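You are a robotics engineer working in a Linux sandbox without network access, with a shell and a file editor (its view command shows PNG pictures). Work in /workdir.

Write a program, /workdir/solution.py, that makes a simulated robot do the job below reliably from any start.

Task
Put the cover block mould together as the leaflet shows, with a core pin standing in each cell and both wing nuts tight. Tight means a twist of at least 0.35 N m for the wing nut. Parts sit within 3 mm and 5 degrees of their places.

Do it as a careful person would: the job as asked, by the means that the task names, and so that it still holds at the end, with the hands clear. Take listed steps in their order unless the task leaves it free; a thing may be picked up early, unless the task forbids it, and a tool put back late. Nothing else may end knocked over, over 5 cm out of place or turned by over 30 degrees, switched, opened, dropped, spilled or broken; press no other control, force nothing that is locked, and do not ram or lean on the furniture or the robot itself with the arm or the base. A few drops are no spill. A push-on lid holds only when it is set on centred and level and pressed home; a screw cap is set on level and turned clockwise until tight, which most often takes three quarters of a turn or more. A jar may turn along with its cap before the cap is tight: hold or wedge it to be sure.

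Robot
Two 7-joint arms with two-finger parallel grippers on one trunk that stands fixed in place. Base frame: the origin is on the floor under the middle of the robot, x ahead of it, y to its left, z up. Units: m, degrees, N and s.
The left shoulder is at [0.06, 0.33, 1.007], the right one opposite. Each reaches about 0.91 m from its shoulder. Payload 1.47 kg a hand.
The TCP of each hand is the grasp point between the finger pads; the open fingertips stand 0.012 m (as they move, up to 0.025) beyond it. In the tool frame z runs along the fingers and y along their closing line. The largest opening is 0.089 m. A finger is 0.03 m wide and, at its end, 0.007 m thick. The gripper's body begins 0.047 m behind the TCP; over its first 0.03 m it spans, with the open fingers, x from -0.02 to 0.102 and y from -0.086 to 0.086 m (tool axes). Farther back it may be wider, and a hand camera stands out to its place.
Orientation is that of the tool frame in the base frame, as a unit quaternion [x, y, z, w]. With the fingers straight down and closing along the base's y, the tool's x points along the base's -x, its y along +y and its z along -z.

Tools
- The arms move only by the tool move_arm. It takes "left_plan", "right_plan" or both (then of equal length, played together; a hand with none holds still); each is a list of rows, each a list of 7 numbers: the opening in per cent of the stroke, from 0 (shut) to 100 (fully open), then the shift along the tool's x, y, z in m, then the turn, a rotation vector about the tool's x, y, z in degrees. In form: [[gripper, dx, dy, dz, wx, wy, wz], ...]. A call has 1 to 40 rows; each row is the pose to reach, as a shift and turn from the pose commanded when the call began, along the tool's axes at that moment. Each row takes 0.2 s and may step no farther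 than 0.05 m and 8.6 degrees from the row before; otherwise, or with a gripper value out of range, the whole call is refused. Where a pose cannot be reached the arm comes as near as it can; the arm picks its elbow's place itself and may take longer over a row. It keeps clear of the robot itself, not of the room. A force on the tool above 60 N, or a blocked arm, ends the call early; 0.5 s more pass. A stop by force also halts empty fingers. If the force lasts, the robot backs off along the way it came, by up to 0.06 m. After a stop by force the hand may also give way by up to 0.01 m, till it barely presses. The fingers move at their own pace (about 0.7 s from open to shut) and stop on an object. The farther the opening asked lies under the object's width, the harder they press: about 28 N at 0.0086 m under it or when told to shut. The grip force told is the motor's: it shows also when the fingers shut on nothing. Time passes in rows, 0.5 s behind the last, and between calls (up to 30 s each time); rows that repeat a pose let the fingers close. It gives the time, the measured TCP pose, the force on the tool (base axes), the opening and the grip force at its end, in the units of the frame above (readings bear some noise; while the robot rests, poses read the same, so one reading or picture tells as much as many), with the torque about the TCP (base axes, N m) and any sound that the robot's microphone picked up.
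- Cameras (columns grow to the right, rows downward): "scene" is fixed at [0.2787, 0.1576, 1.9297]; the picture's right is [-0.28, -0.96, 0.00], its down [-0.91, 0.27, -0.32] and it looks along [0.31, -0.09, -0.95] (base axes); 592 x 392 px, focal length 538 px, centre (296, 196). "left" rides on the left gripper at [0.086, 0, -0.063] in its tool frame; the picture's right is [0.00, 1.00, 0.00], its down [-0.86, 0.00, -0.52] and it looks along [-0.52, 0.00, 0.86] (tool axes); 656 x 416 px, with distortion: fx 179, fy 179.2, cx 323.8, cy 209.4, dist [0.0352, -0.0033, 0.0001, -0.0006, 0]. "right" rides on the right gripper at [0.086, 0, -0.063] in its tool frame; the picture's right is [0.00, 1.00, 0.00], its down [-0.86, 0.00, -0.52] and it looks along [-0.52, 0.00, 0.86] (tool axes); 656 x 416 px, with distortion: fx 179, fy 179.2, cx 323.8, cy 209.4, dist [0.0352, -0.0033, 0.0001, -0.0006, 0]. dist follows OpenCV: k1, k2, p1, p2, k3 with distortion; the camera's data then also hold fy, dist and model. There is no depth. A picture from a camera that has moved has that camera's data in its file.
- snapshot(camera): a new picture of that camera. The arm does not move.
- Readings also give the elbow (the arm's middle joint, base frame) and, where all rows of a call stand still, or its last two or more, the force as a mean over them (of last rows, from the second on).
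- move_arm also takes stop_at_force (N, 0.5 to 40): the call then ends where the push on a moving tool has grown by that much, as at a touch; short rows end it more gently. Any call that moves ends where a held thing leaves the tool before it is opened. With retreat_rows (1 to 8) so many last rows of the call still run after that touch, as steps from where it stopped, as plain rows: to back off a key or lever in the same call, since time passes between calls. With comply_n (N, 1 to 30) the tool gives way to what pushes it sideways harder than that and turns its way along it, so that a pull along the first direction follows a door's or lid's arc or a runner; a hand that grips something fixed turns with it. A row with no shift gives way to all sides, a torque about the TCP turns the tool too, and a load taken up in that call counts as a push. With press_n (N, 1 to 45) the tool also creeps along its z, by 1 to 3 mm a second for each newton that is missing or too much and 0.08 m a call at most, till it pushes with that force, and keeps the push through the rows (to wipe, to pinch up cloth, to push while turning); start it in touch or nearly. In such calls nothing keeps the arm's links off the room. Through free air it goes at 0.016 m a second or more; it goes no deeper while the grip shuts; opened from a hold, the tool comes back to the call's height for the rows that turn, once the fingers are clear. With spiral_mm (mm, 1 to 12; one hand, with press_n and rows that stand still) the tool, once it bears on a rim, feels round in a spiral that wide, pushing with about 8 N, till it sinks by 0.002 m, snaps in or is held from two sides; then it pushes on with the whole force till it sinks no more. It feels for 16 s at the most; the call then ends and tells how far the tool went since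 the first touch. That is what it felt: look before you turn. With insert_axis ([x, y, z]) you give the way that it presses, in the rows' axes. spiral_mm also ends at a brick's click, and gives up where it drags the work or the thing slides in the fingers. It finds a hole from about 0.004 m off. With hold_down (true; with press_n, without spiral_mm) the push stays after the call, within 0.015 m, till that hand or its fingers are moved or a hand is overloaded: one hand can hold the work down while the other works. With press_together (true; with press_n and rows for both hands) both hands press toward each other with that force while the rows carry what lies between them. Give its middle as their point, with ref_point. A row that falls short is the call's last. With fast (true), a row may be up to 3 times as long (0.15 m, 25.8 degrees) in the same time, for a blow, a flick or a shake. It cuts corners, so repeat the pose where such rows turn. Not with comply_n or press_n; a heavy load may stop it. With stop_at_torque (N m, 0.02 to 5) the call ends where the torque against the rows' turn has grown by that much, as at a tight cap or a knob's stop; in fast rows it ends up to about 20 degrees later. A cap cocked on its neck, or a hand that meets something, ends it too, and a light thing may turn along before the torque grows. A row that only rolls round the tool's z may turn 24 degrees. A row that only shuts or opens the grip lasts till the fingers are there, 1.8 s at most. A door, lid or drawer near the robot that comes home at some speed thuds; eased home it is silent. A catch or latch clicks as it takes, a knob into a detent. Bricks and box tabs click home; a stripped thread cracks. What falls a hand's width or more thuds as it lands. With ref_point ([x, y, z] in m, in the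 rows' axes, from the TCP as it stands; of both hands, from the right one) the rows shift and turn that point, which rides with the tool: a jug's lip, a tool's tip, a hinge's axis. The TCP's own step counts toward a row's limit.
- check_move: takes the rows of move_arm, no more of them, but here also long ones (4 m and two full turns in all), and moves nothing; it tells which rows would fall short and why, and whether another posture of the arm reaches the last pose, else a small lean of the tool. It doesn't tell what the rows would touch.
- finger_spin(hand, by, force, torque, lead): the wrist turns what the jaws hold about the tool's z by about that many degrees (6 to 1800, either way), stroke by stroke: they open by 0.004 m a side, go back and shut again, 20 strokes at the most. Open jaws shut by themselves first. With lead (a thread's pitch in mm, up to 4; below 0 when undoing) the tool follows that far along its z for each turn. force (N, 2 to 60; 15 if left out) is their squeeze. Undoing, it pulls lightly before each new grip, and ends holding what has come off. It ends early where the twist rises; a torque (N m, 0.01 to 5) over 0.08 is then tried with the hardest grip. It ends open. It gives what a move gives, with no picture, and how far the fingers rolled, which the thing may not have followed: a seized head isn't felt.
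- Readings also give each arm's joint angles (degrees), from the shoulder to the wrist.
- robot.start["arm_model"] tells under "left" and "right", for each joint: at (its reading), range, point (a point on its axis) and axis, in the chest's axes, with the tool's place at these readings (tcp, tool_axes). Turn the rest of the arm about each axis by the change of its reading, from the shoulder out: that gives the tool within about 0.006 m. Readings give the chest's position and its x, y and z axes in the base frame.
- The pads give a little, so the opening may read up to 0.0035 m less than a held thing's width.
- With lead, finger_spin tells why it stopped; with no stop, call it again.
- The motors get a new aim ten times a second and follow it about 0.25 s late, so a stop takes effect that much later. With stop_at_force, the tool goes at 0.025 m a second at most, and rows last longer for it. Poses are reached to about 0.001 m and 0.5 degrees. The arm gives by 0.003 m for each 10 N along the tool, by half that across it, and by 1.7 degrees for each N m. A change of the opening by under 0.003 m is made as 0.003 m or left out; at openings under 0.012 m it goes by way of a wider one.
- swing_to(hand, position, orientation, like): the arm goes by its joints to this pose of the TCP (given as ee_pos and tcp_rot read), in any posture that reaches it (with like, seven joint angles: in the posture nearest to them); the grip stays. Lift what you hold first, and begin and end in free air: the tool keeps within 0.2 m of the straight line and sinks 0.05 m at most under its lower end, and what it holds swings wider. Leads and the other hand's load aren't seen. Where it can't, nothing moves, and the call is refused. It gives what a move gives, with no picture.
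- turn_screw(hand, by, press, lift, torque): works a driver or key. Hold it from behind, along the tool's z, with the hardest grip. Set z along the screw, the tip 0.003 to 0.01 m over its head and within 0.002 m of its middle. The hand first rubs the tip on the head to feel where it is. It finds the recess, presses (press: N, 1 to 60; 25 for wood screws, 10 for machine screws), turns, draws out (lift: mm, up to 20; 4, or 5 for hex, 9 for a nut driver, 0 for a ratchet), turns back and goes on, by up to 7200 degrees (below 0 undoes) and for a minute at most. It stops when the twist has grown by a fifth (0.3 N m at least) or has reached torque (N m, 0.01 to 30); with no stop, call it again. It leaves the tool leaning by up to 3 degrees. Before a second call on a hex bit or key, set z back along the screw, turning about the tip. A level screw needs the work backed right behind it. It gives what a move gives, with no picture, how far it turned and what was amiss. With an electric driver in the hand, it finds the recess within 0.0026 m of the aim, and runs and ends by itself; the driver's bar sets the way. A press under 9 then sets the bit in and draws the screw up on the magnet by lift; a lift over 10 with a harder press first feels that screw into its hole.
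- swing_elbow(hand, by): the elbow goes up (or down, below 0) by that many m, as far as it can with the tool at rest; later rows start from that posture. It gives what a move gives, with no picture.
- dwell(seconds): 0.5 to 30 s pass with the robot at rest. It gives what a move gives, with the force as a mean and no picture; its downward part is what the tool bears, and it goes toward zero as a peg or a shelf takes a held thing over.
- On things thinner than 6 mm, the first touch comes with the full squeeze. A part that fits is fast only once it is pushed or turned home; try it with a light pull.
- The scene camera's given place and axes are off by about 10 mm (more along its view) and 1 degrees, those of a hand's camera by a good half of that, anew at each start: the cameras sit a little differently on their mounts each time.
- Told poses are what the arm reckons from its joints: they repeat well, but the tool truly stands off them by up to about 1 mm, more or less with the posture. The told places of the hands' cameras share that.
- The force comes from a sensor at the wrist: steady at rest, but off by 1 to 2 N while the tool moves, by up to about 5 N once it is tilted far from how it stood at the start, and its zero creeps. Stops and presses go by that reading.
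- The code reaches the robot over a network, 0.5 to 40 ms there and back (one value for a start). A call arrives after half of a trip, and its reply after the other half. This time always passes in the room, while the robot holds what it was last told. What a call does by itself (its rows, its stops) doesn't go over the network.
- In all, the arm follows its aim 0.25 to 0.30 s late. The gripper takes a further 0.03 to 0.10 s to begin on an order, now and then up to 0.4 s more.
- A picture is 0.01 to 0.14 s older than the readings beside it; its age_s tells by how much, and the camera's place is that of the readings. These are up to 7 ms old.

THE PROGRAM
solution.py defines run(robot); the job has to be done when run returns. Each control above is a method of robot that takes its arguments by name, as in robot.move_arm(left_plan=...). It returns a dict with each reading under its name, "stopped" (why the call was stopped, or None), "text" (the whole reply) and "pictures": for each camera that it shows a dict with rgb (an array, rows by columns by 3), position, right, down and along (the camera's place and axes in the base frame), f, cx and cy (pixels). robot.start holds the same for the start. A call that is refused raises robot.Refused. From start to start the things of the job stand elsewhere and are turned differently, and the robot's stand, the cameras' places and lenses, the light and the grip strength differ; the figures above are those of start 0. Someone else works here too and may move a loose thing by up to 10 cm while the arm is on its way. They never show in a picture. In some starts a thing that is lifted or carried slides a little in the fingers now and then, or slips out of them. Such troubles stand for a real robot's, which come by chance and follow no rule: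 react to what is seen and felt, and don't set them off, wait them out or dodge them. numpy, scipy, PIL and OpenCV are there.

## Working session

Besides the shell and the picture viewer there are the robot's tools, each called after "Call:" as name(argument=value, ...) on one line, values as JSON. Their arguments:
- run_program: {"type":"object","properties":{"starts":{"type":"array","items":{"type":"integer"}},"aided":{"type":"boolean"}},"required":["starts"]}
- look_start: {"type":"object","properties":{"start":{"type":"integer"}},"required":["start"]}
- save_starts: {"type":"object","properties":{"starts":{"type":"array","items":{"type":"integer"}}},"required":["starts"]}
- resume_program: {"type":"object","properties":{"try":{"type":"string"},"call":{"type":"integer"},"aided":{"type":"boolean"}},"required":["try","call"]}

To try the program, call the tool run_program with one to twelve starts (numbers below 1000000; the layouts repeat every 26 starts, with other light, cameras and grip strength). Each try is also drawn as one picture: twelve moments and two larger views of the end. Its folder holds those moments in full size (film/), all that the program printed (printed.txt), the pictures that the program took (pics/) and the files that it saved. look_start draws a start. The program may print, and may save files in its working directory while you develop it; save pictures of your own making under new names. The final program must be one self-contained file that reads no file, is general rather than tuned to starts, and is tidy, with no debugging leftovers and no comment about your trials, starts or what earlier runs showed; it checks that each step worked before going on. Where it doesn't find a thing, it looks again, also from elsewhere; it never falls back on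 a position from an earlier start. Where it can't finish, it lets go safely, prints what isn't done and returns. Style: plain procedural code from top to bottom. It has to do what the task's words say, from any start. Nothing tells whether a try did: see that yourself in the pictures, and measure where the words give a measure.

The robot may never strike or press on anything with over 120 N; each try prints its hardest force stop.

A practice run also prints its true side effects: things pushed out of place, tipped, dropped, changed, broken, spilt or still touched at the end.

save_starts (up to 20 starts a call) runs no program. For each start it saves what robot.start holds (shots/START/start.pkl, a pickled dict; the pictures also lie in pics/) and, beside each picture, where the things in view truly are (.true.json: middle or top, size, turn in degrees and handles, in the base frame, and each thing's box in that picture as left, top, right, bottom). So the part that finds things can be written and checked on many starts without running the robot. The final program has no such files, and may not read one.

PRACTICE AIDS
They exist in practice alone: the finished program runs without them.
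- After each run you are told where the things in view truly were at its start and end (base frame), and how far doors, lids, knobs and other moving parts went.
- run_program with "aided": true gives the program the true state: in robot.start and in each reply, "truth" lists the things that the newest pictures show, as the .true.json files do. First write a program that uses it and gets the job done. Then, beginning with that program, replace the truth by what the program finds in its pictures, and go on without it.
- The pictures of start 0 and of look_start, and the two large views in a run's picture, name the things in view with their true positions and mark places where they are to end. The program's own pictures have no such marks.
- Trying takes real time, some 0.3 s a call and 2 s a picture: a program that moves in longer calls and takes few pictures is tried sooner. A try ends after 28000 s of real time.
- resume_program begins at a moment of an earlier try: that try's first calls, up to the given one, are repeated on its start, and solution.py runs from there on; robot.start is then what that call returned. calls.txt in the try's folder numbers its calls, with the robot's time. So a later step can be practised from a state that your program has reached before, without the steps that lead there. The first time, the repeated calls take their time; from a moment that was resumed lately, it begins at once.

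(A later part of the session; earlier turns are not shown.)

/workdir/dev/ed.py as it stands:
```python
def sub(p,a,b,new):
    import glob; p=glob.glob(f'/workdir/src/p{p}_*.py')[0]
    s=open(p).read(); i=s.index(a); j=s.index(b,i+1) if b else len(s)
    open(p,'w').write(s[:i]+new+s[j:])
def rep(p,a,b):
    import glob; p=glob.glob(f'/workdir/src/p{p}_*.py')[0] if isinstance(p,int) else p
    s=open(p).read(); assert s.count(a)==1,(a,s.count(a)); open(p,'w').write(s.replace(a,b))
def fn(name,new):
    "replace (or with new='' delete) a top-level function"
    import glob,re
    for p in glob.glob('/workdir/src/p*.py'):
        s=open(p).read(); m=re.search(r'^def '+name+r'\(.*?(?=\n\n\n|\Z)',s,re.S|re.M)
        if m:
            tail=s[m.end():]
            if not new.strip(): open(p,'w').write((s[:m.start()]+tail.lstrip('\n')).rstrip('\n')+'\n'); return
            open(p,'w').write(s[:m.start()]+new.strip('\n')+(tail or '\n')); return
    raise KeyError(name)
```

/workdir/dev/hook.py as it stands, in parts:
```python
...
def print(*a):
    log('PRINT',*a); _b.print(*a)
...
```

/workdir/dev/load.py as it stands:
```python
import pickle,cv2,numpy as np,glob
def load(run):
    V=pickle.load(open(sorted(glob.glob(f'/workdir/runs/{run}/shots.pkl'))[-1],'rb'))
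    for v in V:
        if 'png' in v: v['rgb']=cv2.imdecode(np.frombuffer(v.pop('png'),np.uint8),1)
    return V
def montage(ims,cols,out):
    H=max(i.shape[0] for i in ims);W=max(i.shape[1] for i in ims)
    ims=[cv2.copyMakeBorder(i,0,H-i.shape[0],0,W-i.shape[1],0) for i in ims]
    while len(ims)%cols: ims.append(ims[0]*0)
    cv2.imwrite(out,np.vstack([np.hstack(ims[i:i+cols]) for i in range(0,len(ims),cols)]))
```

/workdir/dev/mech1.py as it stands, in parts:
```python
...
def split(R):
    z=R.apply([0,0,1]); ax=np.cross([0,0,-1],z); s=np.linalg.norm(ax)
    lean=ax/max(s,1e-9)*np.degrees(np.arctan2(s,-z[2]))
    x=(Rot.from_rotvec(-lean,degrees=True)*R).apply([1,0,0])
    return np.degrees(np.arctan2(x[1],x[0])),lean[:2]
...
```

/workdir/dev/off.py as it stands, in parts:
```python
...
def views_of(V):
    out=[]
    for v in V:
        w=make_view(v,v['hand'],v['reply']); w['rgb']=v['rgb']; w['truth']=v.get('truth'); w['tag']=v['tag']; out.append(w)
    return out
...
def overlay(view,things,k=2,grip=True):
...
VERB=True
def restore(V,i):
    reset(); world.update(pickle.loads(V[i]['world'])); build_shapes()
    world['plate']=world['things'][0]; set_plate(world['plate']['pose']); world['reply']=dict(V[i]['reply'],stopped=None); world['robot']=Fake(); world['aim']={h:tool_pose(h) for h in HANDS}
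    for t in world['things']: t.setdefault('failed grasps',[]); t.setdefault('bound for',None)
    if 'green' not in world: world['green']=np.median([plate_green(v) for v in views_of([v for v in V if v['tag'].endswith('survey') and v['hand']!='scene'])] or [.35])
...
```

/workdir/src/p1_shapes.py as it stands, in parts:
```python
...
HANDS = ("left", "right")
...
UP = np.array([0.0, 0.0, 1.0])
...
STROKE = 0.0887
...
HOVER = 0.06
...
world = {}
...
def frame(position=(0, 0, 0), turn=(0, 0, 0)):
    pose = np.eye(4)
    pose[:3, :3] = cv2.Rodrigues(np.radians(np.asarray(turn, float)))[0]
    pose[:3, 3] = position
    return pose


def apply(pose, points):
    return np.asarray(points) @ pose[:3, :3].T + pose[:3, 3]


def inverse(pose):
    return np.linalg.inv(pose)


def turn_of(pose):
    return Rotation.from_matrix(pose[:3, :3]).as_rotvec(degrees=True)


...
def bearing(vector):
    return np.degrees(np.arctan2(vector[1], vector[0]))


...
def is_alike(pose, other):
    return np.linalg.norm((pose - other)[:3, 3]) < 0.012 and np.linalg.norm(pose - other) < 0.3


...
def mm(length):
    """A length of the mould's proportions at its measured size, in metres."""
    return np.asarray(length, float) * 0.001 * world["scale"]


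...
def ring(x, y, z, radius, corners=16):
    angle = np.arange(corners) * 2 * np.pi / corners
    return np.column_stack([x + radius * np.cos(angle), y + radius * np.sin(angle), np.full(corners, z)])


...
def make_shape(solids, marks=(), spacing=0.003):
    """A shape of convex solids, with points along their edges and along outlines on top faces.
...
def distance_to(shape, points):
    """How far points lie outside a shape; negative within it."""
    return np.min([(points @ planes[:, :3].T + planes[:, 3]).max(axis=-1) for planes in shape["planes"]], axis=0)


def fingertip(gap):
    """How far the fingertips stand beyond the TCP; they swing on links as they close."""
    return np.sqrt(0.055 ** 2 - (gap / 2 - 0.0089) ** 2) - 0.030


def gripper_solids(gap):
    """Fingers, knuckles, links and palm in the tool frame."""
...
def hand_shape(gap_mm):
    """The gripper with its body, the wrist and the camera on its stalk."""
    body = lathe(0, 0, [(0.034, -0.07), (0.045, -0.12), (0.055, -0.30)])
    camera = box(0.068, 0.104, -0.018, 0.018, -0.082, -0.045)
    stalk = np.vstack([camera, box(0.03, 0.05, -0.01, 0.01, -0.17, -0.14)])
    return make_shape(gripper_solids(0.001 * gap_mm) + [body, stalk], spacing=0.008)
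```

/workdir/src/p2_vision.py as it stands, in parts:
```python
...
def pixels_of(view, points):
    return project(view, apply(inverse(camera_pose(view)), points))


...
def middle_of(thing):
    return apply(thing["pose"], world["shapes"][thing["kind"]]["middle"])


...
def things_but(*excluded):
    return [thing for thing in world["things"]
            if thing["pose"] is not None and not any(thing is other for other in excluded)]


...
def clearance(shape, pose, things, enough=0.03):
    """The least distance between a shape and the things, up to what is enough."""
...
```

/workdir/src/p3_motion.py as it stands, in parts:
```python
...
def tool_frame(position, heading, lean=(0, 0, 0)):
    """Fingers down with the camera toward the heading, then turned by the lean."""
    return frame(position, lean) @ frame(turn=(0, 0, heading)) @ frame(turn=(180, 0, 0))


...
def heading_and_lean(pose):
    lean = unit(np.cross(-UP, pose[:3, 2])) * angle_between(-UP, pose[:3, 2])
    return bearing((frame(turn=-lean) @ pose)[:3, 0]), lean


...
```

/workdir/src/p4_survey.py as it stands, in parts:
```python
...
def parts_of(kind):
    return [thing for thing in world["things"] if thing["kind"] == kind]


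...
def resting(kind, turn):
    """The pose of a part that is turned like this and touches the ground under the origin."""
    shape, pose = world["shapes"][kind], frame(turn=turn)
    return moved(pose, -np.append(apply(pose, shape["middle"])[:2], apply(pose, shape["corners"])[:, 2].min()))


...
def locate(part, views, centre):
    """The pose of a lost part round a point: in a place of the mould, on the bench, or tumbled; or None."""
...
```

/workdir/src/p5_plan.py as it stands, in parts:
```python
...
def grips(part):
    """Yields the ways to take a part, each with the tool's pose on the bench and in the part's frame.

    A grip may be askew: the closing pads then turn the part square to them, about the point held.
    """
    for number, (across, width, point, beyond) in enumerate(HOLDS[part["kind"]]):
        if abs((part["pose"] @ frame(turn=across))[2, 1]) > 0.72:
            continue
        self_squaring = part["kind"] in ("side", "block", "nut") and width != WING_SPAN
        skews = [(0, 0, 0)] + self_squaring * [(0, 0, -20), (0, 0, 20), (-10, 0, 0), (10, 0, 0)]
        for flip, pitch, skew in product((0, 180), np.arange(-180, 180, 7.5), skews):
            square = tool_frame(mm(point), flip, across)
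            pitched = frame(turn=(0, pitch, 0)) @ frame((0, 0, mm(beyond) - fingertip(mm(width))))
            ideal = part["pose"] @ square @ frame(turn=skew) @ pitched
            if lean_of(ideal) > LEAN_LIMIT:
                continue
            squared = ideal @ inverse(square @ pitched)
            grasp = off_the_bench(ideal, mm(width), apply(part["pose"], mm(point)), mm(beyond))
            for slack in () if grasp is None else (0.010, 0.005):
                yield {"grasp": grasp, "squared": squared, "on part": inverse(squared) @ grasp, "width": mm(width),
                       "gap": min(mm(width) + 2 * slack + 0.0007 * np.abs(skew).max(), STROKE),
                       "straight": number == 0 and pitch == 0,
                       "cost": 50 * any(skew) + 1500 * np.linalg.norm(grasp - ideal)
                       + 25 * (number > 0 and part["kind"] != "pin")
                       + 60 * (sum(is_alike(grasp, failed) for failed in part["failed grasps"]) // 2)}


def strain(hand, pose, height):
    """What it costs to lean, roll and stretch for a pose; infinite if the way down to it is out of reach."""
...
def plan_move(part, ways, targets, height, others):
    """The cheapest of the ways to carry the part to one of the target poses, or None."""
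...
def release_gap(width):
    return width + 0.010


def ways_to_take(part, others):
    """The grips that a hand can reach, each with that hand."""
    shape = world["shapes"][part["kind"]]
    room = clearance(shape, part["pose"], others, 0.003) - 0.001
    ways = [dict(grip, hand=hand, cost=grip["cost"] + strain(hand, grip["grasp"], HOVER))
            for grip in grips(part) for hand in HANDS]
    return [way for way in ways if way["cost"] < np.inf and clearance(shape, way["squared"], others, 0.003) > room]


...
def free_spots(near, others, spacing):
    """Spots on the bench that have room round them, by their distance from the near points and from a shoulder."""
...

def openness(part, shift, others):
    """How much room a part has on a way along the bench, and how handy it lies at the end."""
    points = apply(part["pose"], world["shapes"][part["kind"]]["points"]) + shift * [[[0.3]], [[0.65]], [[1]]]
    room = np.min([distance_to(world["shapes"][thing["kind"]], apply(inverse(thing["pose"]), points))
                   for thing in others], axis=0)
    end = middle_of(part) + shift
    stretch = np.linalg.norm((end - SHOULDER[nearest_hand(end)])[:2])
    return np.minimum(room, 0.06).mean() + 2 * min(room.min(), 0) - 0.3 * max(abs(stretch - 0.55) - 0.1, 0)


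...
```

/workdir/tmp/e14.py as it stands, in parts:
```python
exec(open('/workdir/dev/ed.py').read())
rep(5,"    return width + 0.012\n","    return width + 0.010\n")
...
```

View /workdir/tmp/a.png

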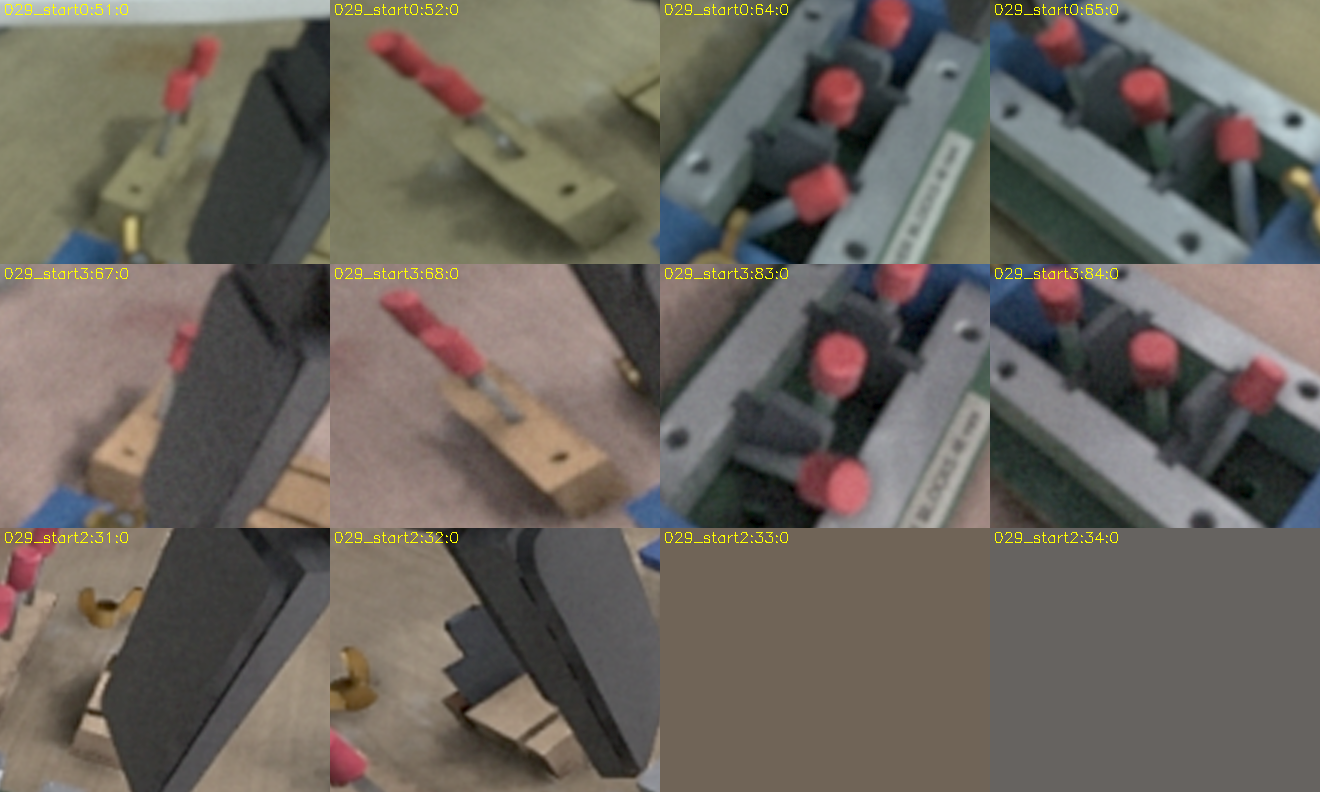

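```bash
cd /workdir && cat > tmp/e15.py <<'EOF'
exec(open('/workdir/dev/ed.py').read())
rep(5,'''                       "straight": number == 0 and pitch == 0,
                       "cost": 50 * any(skew) + 1500 * np.linalg.norm(grasp - ideal)
                       + 25 * (number > 0 and part["kind"] != "pin")
                       + 60 * (sum(is_alike(grasp, failed) for failed in part["failed grasps"]) // 2)}
''','''                       "least width": mm(width) - 0.003, "straight": number == 0 and pitch == 0,
                       "cost": 50 * any(skew) + 1500 * np.linalg.norm(grasp - ideal)
                       + 25 * (number > 0 and part["kind"] != "pin")}


def pinch(points, depth):
    """Where pads that reach to a depth meet points of the tool frame, and how apt these are to squeeze out."""
    x, y, z = points.T
    held, near = ((np.abs(x) < 0.013 + margin) & (z < depth - 0.002 + margin) for margin in (0, 0.003))
    if held.sum() < 20:
        return 0.0, 0.0, np.inf
    low, high = y[held].min(), y[held].max()
    first, second = (points[held & (np.abs(y - end) < 0.0015)].mean(axis=0)[::2] for end in (low, high))
    taper = (np.ptp(y[near]) - (high - low)) / 0.006
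    return low, high, taper + np.linalg.norm(first - second) / (high - low + 0.015)


def makeshift_grips(part, others):
    """Yields grips on whatever stands out of a part, good enough to lift it out of a tight spot."""
    shape = world["shapes"][part["kind"]]
    probes = shape["middle"] + np.random.default_rng(0).uniform(-1, 1, (100000, 3)) * shape["half"]
    skin = apply(part["pose"], probes[np.abs(distance_to(shape, probes) + 0.0003) < 0.0003][:4000])
    leans = [np.zeros(3), *ring(0, 0, 0, 15, 8), *ring(0, 0, 0, 32, 8)]
    for lean, heading, aside in product(leans, range(0, 180, 15), (0, -0.008, 0.008, -0.016, 0.016)):
        level = bearing(world["bench"][:3, 0]) + heading
        pose = tool_frame(apply(part["pose"], shape["core"]), level, lean) @ frame((aside, 0, 0))
        points = apply(inverse(pose), skin)
        top = points[np.abs(points[:, 0]) < 0.015, 2].min(initial=0)
        for bite in (0.008, 0.012, 0.016, 0.022, 0.03):
            low, high, risk = pinch(points, top + bite)
            width = high - low
            if risk > 1.2 or release_gap(width) > STROKE:
                continue
            grasp = pose @ frame((0, (low + high) / 2, top + bite - fingertip(width)))
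            if clearance(hand_shape(round(500 * width)), grasp, others, 0.001) < 0.001:
                break
            for grasp in (grasp, grasp @ frame(turn=180 * UP)):
                yield {"grasp": grasp, "on part": inverse(part["pose"]) @ grasp, "width": width, "least width": 0.0025,
                       "gap": width + 0.008, "cost": 150 * risk + 1000 * abs(aside) + 0.5 / bite}
''')
fn('ways_to_take','''
def with_hands(part, options):
    """The grips that a hand can reach, each with that hand; those that keep failing cost more."""
    ways = []
    for grip, hand in product(options, HANDS):
        failures = sum(is_alike(grip["grasp"], failed) for failed in part["failed grasps"])
        ways.append(dict(grip, hand=hand, cost=grip["cost"] + 60 * (failures // 2) + strain(hand, grip["grasp"], HOVER)))
    return [way for way in ways if way["cost"] < np.inf]


def ways_to_take(part, others):
    shape = world["shapes"][part["kind"]]
    room = clearance(shape, part["pose"], others, 0.003) - 0.001
    return with_hands(part, [grip for grip in grips(part) if clearance(shape, grip["squared"], others, 0.003) > room])
''')
rep(5,'''def openness(part''','''def plan_rescue(part):
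    """A move that lifts the part out by a makeshift grip and lets it settle on a free spot, or None."""
    others, rest = things_but(part), resting(part["kind"], turn_of(part["pose"]))
    ways = with_hands(part, makeshift_grips(part, others))
    for spot in free_spots([part["pose"][:3, 3]], others, 0.06)[:25]:
        targets = [target for target in (frame(spot, heading * UP) @ rest for heading in (0, -60, 60))
                   if clearance(world["shapes"][part["kind"]], target, others, 0.07) > 0.06]
        move = plan_move(part, ways, targets, HOVER, others)
        if move:
            return move
    return None


def openness(part''')
EOF
python3 tmp/e15.py; cat > dev/pr.py <<'EOF'
# pr.py run:firstidx:kind  locate then plan rescue; draws fingers
exec(open('/workdir/dev/off.py').read()); ims=[]; VERB=False
for a in sys.argv[1:]:
    run,i,kind=a.split(':'); i=int(i)
    V=load(run); restore(V,i); W=views_of([v for v in V[i:i+(3 if run<'026' else 4)] if v['tag']==V[i]['tag']])
    part=[p for p in parts_of(kind) if p['pose'] is None][0]; c=part['last seen'][:3,3]
    part['pose']=locate(part,W,c); t=time.time()
    m=plan_rescue(part); print(a,f'{time.time()-t:.0f}s',m and (m['hand'],round(m['cost']),round(m['taking']),round(m['width']*1000,1),np.round(heading_and_lean(m['grasp'])[0]),heading_and_lean(m['grasp'])[1].round()))
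    th=[part]
    if m:
        world['shapes']['f']=make_shape([s for s in gripper_solids(m['width'])[0:4:3]],spacing=.001); th.append({'kind':'f','pose':m['grasp']})
    for w in W[:3]:
        k=3.3 if kind!='side' else 1.5; im=overlay(w,th[-1:],k,False); q=(w['size']-1-pixels_of(w,middle_of(part)))*k
        ims.append(np.uint8(255*(cv2.getRectSubPix(im,(270,240),tuple(map(float,q)))/255.)**.7))
montage(ims,6,'/workdir/tmp/a.png')
EOF
python3 dev/pr.py 029_start0:51:pin 029_start0:64:pin 029_start3:67:pin 029_start3:78:pin 029_start3:83:pin 029_start2:31:divider 025_start17:67:nut 025_start16:58:block
```

```text
029_start0:51:pin 7s ('left', 120, 45, np.float64(16.8), np.float64(4.0), array([-0., -0.,  0.]))
029_start0:64:pin 3s ('left', 191, 51, np.float64(22.6), np.float64(-86.0), array([ 0., 15., -0.]))
029_start3:67:pin 8s ('left', 110, 45, np.float64(16.5), np.float64(-32.0), array([-0.,  0.,  0.]))
029_start3:78:pin 3s ('left', 198, 55, np.float64(22.5), np.float64(-92.0), array([-11.,  11.,   0.]))
029_start3:83:pin 5s ('left', 112, 45, np.float64(17.2), np.float64(-2.0), array([-0.,  0.,  0.]))
029_start2:31:divider 3s ('left', 87, 39, np.float64(5.7), np.float64(1.0), array([-0., -0.,  0.]))
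025_start17:67:nut 4s ('left', 108, 43, np.float64(50.0), np.float64(4.0), array([-0., -0.,  0.]))
025_start16:58:block 1s ('right', 233, 54, np.float64(52.5), np.float64(47.0), array([ -0., -32.,   0.]))
```

View /workdir/tmp/a.png

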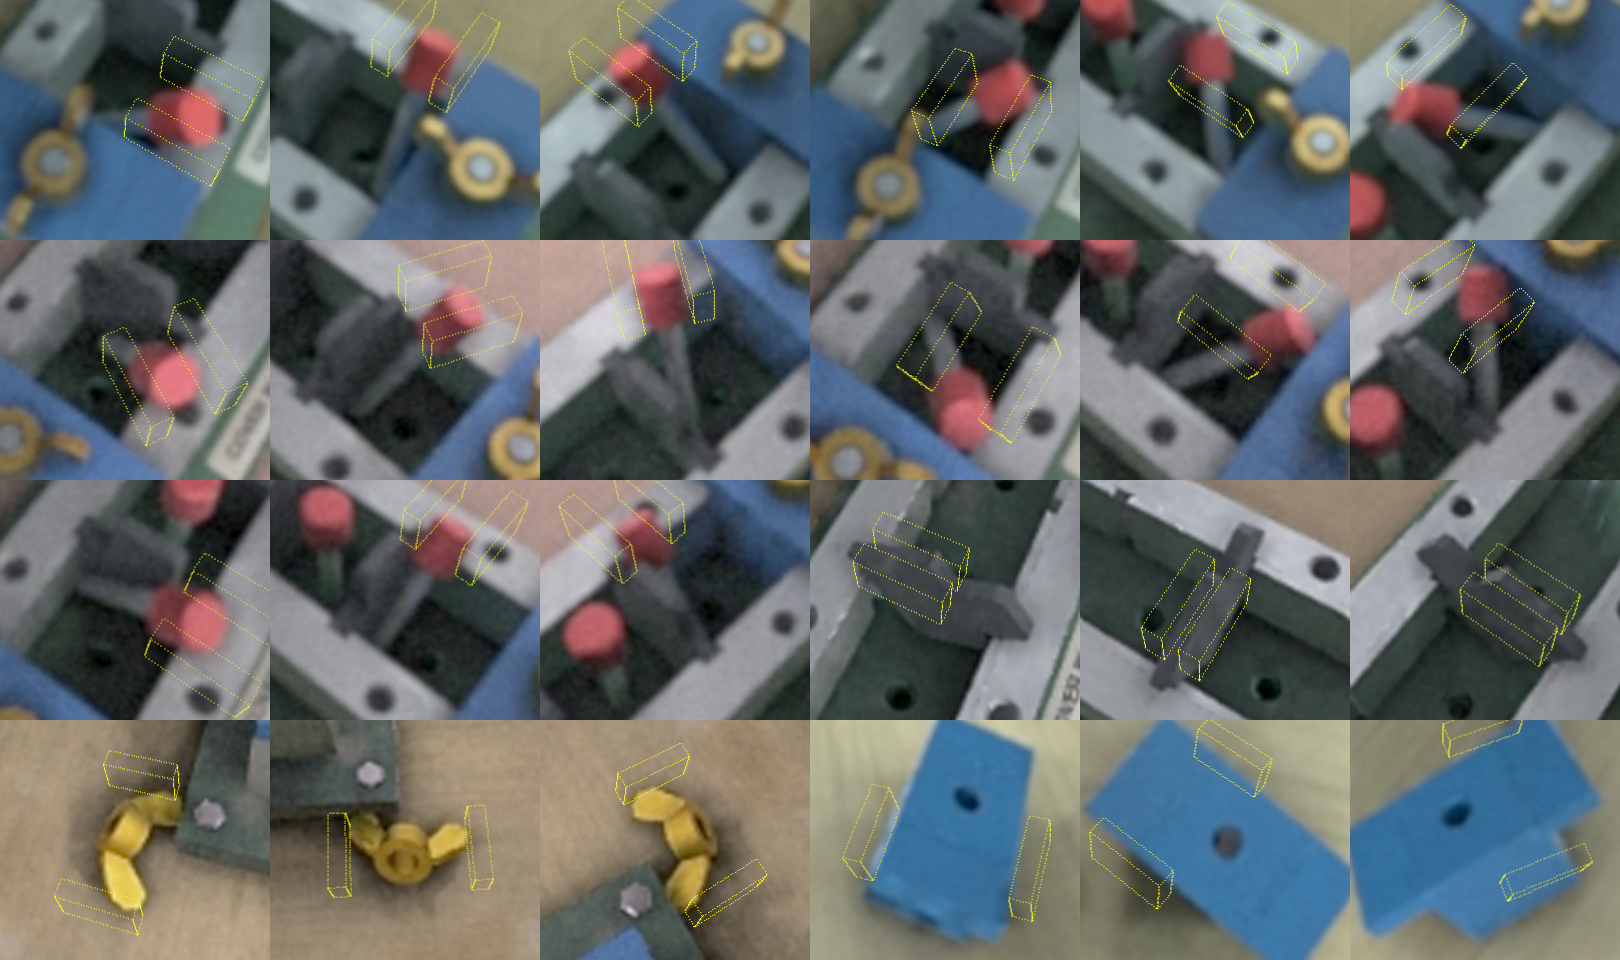

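```bash
cd /workdir && ls && wc -l src/*.py && cat build.sh && cat src/p6_job.py
```

```text
__pycache__
build.sh
dev
pics
runs
shots
solution.py
src
start0
tmp
  279 src/p1_shapes.py
  532 src/p2_vision.py
  247 src/p3_motion.py
  202 src/p4_survey.py
  250 src/p5_plan.py
  355 src/p6_job.py
 1865 total
#!/bin/bash
# build.sh dev|final [inject dict] [seed]
cd /workdir
if [ "$1" = final ]; then cat src/p*.py | grep -v '# dev$' > solution.py; else (cat src/p*.py dev/hook.py; echo "INJECT=dict(${2:-})"; echo "SEED=${3:-0}") > solution.py; fi
python3 -m py_compile solution.py && wc -l solution.py

# ---------------------------------------------------------------- handling the parts

def approach(hand, grasp, gap):
    park(other_hand(hand))
    set_opening(hand, gap)
    travel(hand, backed(grasp, HOVER))


def confirm(part, hand):
    """Looks whether the part is still where it was; returns the small correction to its pose."""
    known = part["pose"]
    slid_along = [known @ frame((slide, 0, 0)) for slide in np.linspace(-0.1, 0.1, 20) if part["kind"] == "side"]
    seen = recognise(part, [known] + slid_along, [look(hand)], (0.003, 0.003, 0), (0, 0, 4))
    if seen is None or np.linalg.norm((seen - known)[:3, 3]) > 0.01:
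        lose(part, "is no longer where it was")
    if part["kind"] == "pin" and known[2, 2] > 0.9:
        seen[:3, :3] = known[:3, :3]
    part["pose"] = seen
    return seen @ inverse(known)


def take(part, move):
    """Grips a part and lifts it. One that is wedged askew turns square to the pads only as it comes free."""
    hand = move["hand"]
    part["failed grasps"].append(move["grasp"])
    approach(hand, move["grasp"], move["gap"])
    grasp = confirm(part, hand) @ move["grasp"]
    move_straight(hand, backed(grasp, HOVER - 0.01))
    if lower(hand, grasp, 8) > 0.004:
        withdraw(hand)
        lose(part, "could not be reached")
    set_opening(hand, 0)
    if not -0.003 < world["reply"][hand + "_finger_gap"] - move["width"] < 0.007:
        set_opening(hand, move["gap"])
        withdraw(hand)
        lose(part, "was not gripped")
    miss = apply(inverse(tool_pose(hand)), grasp[:3, 3]) * [1, 0, 1]
    part.update({"hand": hand, "width": move["width"], "in hand": frame(miss) @ inverse(move["on part"])})
    world["held"] = part
    rise(hand, max(HOVER, mm(ENTRY[part["kind"]]) + 0.005))
    part["failed grasps"].clear()


def drag(part):
    """Presses the shut fingertips on a part that cannot be gripped, and draws it into the open."""
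    hand, touch, shift = plan_drag(part)
    log("PLAN drag", part["kind"], hand, heading_and_lean(touch)[1].round(), shift)  # dev
    approach(hand, raised(touch, 0.015), 0)
    touch = moved(touch, apply(confirm(part, hand), touch[:3, 3]) - touch[:3, 3])
    move_straight(hand, raised(touch, 0.015))
    lower(hand, raised(touch, -0.008), 4)
    pressed = raised(tool_pose(hand), -0.004)
    move_straight(hand, pressed, 0.002)
    move_straight(hand, moved(pressed, shift), 0.004, stop_at_force=30)
    forget(part)
    withdraw(hand)


def check_grip(part, view):
    """Measures how the part sits between the pads. Of a thin part, seen edge-on, only a slide down shows."""
    tool, leeway = tool_pose(part["hand"]), 1 if part["width"] > 0.008 else 0.05
    down = unit(tool[2, 1] * tool[:3, 1] - UP)
    axes = np.column_stack([np.cross(tool[:3, 1], down), tool[:3, 1], down])
    guesses = [moved(part["pose"], slide * down) for slide in np.arange(0, 0.027, 0.003)]
    rocking = 3 if part["kind"] == "nut" else 0.3
    seen = recognise(part, guesses, [view], (0.002 * leeway, 0.0003, 0.003), (rocking, 4 * leeway, 0.3), axes)
    if seen is not None:
        log("   in hand change", np.round((inverse(tool) @ seen - part["in hand"])[:3, 3] * 1000, 1), turn_of(inverse(tool) @ seen @ inverse(part["in hand"])).round(1))  # dev
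        part["pose"], part["in hand"] = seen, inverse(tool) @ seen


def carrying(part, pose, height=0.0):
    """The tool's pose that has the held part at a height over a pose."""
    return raised(pose, height) @ inverse(part["in hand"])


def release(part):
    world["held"] = None
    set_opening(part["hand"], release_gap(part["width"]))


def set_down(part, pose):
    hand = part["hand"]
    travel(hand, carrying(part, pose, 0.05))
    check_grip(part, look(hand))
    move_straight(hand, carrying(part, pose, 0.035))
    lower(hand, carrying(part, pose, -0.004), 5)
    release(part)
    part["pose"] = pose
    move_straight(hand, slid_out(world["aim"][hand]), 0.004, stop_at_force=10)
    withdraw(hand)


def aim(part, target):
    """Brings the held part over its place; returns that place as the hand's own camera sees it from there."""
    hand, plate, entry = part["hand"], world["plate"], mm(ENTRY[part["kind"]])
    move_straight(hand, carrying(part, target, entry + 0.015))
    view = look(hand)
    check_grip(part, view)
    seen, support = fit_pose("plate", plate["pose"], [view], things_but(plate), (0.001, 0.001, 0), (0, 0, 0.3), reaches=(3, 2))
    log("   plate", support, np.round((seen @ inverse(plate["pose"]) @ target - target)[:3, 3] * 1000, 1), turn_of(seen @ inverse(plate["pose"])).round(2))  # dev
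    target = seen @ inverse(plate["pose"]) @ target
    move_straight(hand, carrying(part, target, entry + 0.006))
    return target


def let_pin_stand(pin, target):
    """Lets go of a pin gently. It has play in its hole; if it tips, it is gripped and set upright again."""
    hand, foot = pin["hand"], target[:3, 3]
    target = raised(target, (pin["pose"] - target)[2, 3])
    centred = carrying(pin, target)
    for regrips_left in range(5, -1, -1):
        move_straight(hand, carrying(pin, target))
        world["held"] = None
        set_opening(hand, pin["width"] + 0.001)
        release(pin)
        seen = recognise(pin, leanings(target), [look(hand)], (0.001, 0.001, 0.001), (2, 2, 0))
        if seen is None or angle_between(seen[:3, 2], UP) < 1.8 or not regrips_left:
            return
        along_pads = turn_of(seen @ inverse(target)) @ centred[:3, 1] * centred[:3, 1]
        move_straight(hand, frame(foot, along_pads / 2) @ frame(-foot) @ centred)
        set_opening(hand, 0)
        guesses = [moved(target, turn=along_pads)] + leanings(target)
        seen = recognise(pin, guesses, [look(hand)], (0.001, 0.001, 0.001), (2, 2, 0))
        pin["in hand"] = inverse(tool_pose(hand)) @ (guesses[0] if seen is None else seen)
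        world["held"] = pin


def insert(part, target):
    """Lowers the held part into its place, feeling for the way in where it meets a rim."""
    hand, entry = part["hand"], mm(ENTRY[part["kind"]])
    on_rim = max(entry / 2, 0.0065)
    travel(hand, carrying(part, target, world["plate"]["pose"][2, 3] + OVER_MOULD - target[2, 3]))
    for _ in range(2):
        seen = aim(part, target)
        home = carrying(part, seen, -0.003)
        short = lower(hand, home, 10)
        log("   short", round(short * 1000 - 3, 1))  # dev
        if short > 0.0065:
            short = lower(hand, home, 16)
            log("   short again", round(short * 1000 - 3, 1))  # dev
        if short > on_rim:
            follow(hand, [world["aim"][hand]] * 3, press_n=10, spiral_mm=4, insert_axis=(-UP @ home[:3, :3]).tolist())
            short = lower(hand, raised(tool_pose(hand), home[2, 3] - tool_pose(hand)[2, 3]), 8)
            log("   short after spiral", round(short * 1000 - 3, 1))  # dev
        if short <= on_rim:
            if part["kind"] == "pin":
                let_pin_stand(part, seen)
            else:
                release(part)
            part["pose"] = target
            withdraw(hand)
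            return
        rise(hand, entry + 0.018 - short)
    raise RuntimeError(f"a {part['kind']} did not go in")


def twist(hand, axis, angle, step, lead=0.0, **options):
    """Turns the hand clockwise about an upright axis, and lets it sink by lead for each full turn."""
    count = int(np.ceil(abs(angle) / step))
    start = frame(-axis) @ world["aim"][hand]
    return follow(hand, [frame(axis - lead * turn / 360 * UP, -turn * UP) @ start
                         for turn in angle * np.arange(1, count + 1) / count], **options)


def start_thread(nut, place):
    """Sets the held nut on its stud and gives it a half turn, until a light pull shows that it has caught."""
    hand, entry, stud = nut["hand"], mm(ENTRY["nut"]), place_pose(place)[:3, 3]
    heading = bearing(stud - SHOULDER[hand]) + TWIST_ROLL
    target = frame(stud, bearing((tool_frame(stud, heading) @ nut["in hand"])[:3, 0]) * UP)
    for _ in range(3):
        travel(hand, carrying(nut, target, entry + 0.03))
        seen = aim(nut, target)
        axis = seen[:3, 3]
        lower(hand, carrying(nut, seen, entry - 0.008), 5)
        log("   nut short", round((nut["pose"][2, 3] - seen[2, 3] - entry) * 1000, 1))  # dev
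        if twist(hand, axis, HALF_TURN, 8, mm(THREAD_PITCH) + 0.001, stop_at_torque=0.25):
            twist(hand, axis, -abs(wrap(heading - heading_of(hand))), 8, mm(THREAD_PITCH))
        elif move_straight(hand, raised(world["aim"][hand], 0.005), 0.001, stop_at_force=4):
            release(nut)
            nut["pose"] = frame(axis + entry * UP, (heading_of(hand) + 90) * UP)
            return
        rise(hand, 0.02)
    raise RuntimeError("a nut did not catch on its stud")


def wind_on(hand, axis, angle, snug):
    """Turns the gripped nut on, in small steps once it is snug; returns the twist that it then takes."""
    end, twists = heading_of(hand) - angle, [0.0, 0.0, 0.0]
    if snug or twist(hand, axis, angle, 12, mm(THREAD_PITCH), stop_at_torque=SNUG_TWIST):
        for _ in range(round((wrap(heading_of(hand) - end - 90) + 90) / 3)):
            twist(hand, axis, 3, 3)
            twists.append(world["reply"][hand + "_moment"][2])
            if np.median(twists[-3:]) >= TIGHT_TWIST:
                break
        log("   twists", np.round(twists[3:], 2))  # dev
    return np.median(twists[-3:])


def tighten(nut, place, hand):
    """Winds a nut down its stud until it is tight. It is held by its hub, where the pads' edges drive the wings."""
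    seat, wide = place_pose(place)[2, 3], release_gap(mm(WING_SPAN))
    axis, to_go = np.append(nut["pose"][:2, 3], seat), nut["pose"][2, 3] - seat
    end = bearing(axis - SHOULDER[hand]) - TWIST_ROLL
    angle, torque = min((bearing(nut["pose"][:3, 0]) - end - 10) % 180 + 10, HALF_TURN), 0.0
    for _ in range(24):
        hub = tool_frame(axis + (max(to_go + mm(0.6), mm(4)) + fingertip(mm(HUB_WIDTH))) * UP, end + angle)
        if np.linalg.norm((tool_pose(hand) - hub)[:3, 3]) > 0.03:
            approach(hand, hub, wide)
        twist(hand, axis, wrap(heading_of(hand) - end - 90) + 90 - angle, 22.5)
        move_straight(hand, hub)
        set_opening(hand, 0)
        on_stud = holds_width(hand, mm(HUB_WIDTH))
        if on_stud:
            torque = wind_on(hand, axis, angle, torque > SNUG_TWIST)
        set_opening(hand, wide)
        to_go, angle = to_go - mm(THREAD_PITCH) * angle / 360, HALF_TURN
        if not on_stud or torque >= TIGHT_TWIST:
            break
    log("   to go", to_go)  # dev
    nut["pose"] = frame(axis, (heading_of(hand) + 20) * UP)
    rise(hand, HOVER)
    if torque < TIGHT_TWIST or to_go > 0.007:
        lose(nut, "did not come tight on its block")


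def put_away(part):
    """Sets the held part down on a free spot, in whichever way its grip allows."""
    others = things_but(part)
    way = {"hand": part["hand"], "on part": inverse(part["in hand"]), "width": part["width"], "cost": 0, "taking": 0}
    for (turn, _), spot in product(stages_of(part["kind"]), free_spots([part["pose"][:3, 3]], others, 0.06)[:25]):
        for move in moves_to_spot(part, [way], turn, spot, others)[:1]:
            set_down(part, move["target"])
            forget(part)
            return


def let_down(part):
    """Lowers the held part onto whatever is under it, and lets go."""
    lower(part["hand"], raised(world["aim"][part["hand"]], -0.3), 5)
    release(part)
    forget(part)
    withdraw(part["hand"])


def lift_clear(hand):
    if tool_pose(hand)[2, 3] < world["bench"][2, 3] + 0.13:
        move_straight(hand, drawn_back(hand, raised(tool_pose(hand), HOVER), 0, 0), 0.004, stop_at_force=20)


# ---------------------------------------------------------------- the job

def attempt(action, *arguments):
    """Runs an action and tells whether it went through."""
    try:
        action(*arguments)
        return True
    except (RuntimeError, world["robot"].Refused) as setback:
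        print("Setback:", setback)
        return False


def recover():
    """Gets the hands up and empty after a setback."""
    for hand in HANDS:
        attempt(lift_clear, hand)
    for action in (put_away, put_away, let_down, let_down, release):
        if world["held"]:
            attempt(action, world["held"])


def pair_up(kind):
    """Pairs the loose parts of a kind with the open places; first come those that lie in the mould or are under way."""
    loose, places = [part for part in parts_of(kind) if part["place"] is None], open_places(kind)
    distances = np.array([[np.linalg.norm((place_pose(place) - part["pose"])[:2, 3]) for part in loose]
                          for place in places])
    under_way = np.array([[part["bound for"] == place for part in loose] for place in places])
    costs = distances ** 2 - under_way - 2 * (distances < 0.03)
    pairs = sorted(zip(*linear_sum_assignment(costs)), key=lambda pair: min(costs[pair], 0.09 ** 2))
    return [(loose[column], places[row]) for row, column in pairs]


def advance(part, place):
    """Fits a part, or else moves it to where it can be fitted from; returns False if no hand can grip it."""
    kind, off = part["kind"], inverse(place_pose(place)) @ part["pose"]
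    if kind == "nut" and np.linalg.norm(off[:2, 3]) < 0.004 and off[2, 2] > 0.98:
        tighten(part, place, nearest_hand(part["pose"][:3, 3]))
    elif not sits_at(kind, part["pose"], place):
        move = plan_next(part, place)
        if not move:
            return False
        log("PLAN", kind, place, move["hand"], round(move["cost"]), round(move["gap"], 3), heading_and_lean(move["grasp"])[1].round(), "stays" in move and ("STOPOVER", move["stays"], move["target"][:3, 3].round(3)))  # dev
        part["bound for"] = place
        take(part, move)
        if "stays" in move:
            set_down(part, move["target"])
            if not move["stays"]:
                forget(part)
            return True
        if kind == "nut":
            start_thread(part, place)
            tighten(part, place, move["hand"])
        else:
            insert(part, move["target"])
    part["place"] = place
    return True


def work_on(kind):
    for part in parts_of(kind):
        if part["pose"] is None:
            find_again(part)
    pairs = pair_up(kind)
    if not any(advance(part, place) for part, place in pairs):
        drag(pairs[0][0])


def inspect(kind):
    """Looks whether the fitted parts of a kind sit in their places; those that do not count as lost."""
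    views = look_closely(world["plate"]["pose"])
    for part in parts_of(kind):
        seen = seen_at(part, part["place"], views)
        if seen is None or not sits_at(kind, seen, part["place"]):
            print(f"Setback: a {kind} does not sit in its place")
            forget(part)


def fit_all(kind):
    for _ in range(len(PLACES[kind]) + SPARE_TRIES):
        if not attempt(work_on, kind):
            recover()
        if not open_places(kind) and kind != "nut":
            attempt(inspect, kind)
        if not open_places(kind):
            return
    raise RuntimeError(f"the {kind}s could not all be fitted")


def assemble():
    find_things(survey())
    for kind in PLACES:
        fit_all(kind)


def run(robot):
    plate = {"kind": "plate", "pose": None}
    world.update(robot=robot, reply=robot.start, held=None, plate=plate, things=[plate])
    forget_calibration()
    world.update(opening=dict.fromkeys(HANDS, STROKE), aim={hand: tool_pose(hand) for hand in HANDS})
    attempt(assemble)
    for hand in HANDS:
        attempt(park, hand)
    undone = [f"{len(open_places(kind))} x {kind}" for kind in PLACES if open_places(kind)]
    print("Not fitted: " + ", ".join(undone) if undone else "The mould is put together.")
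```

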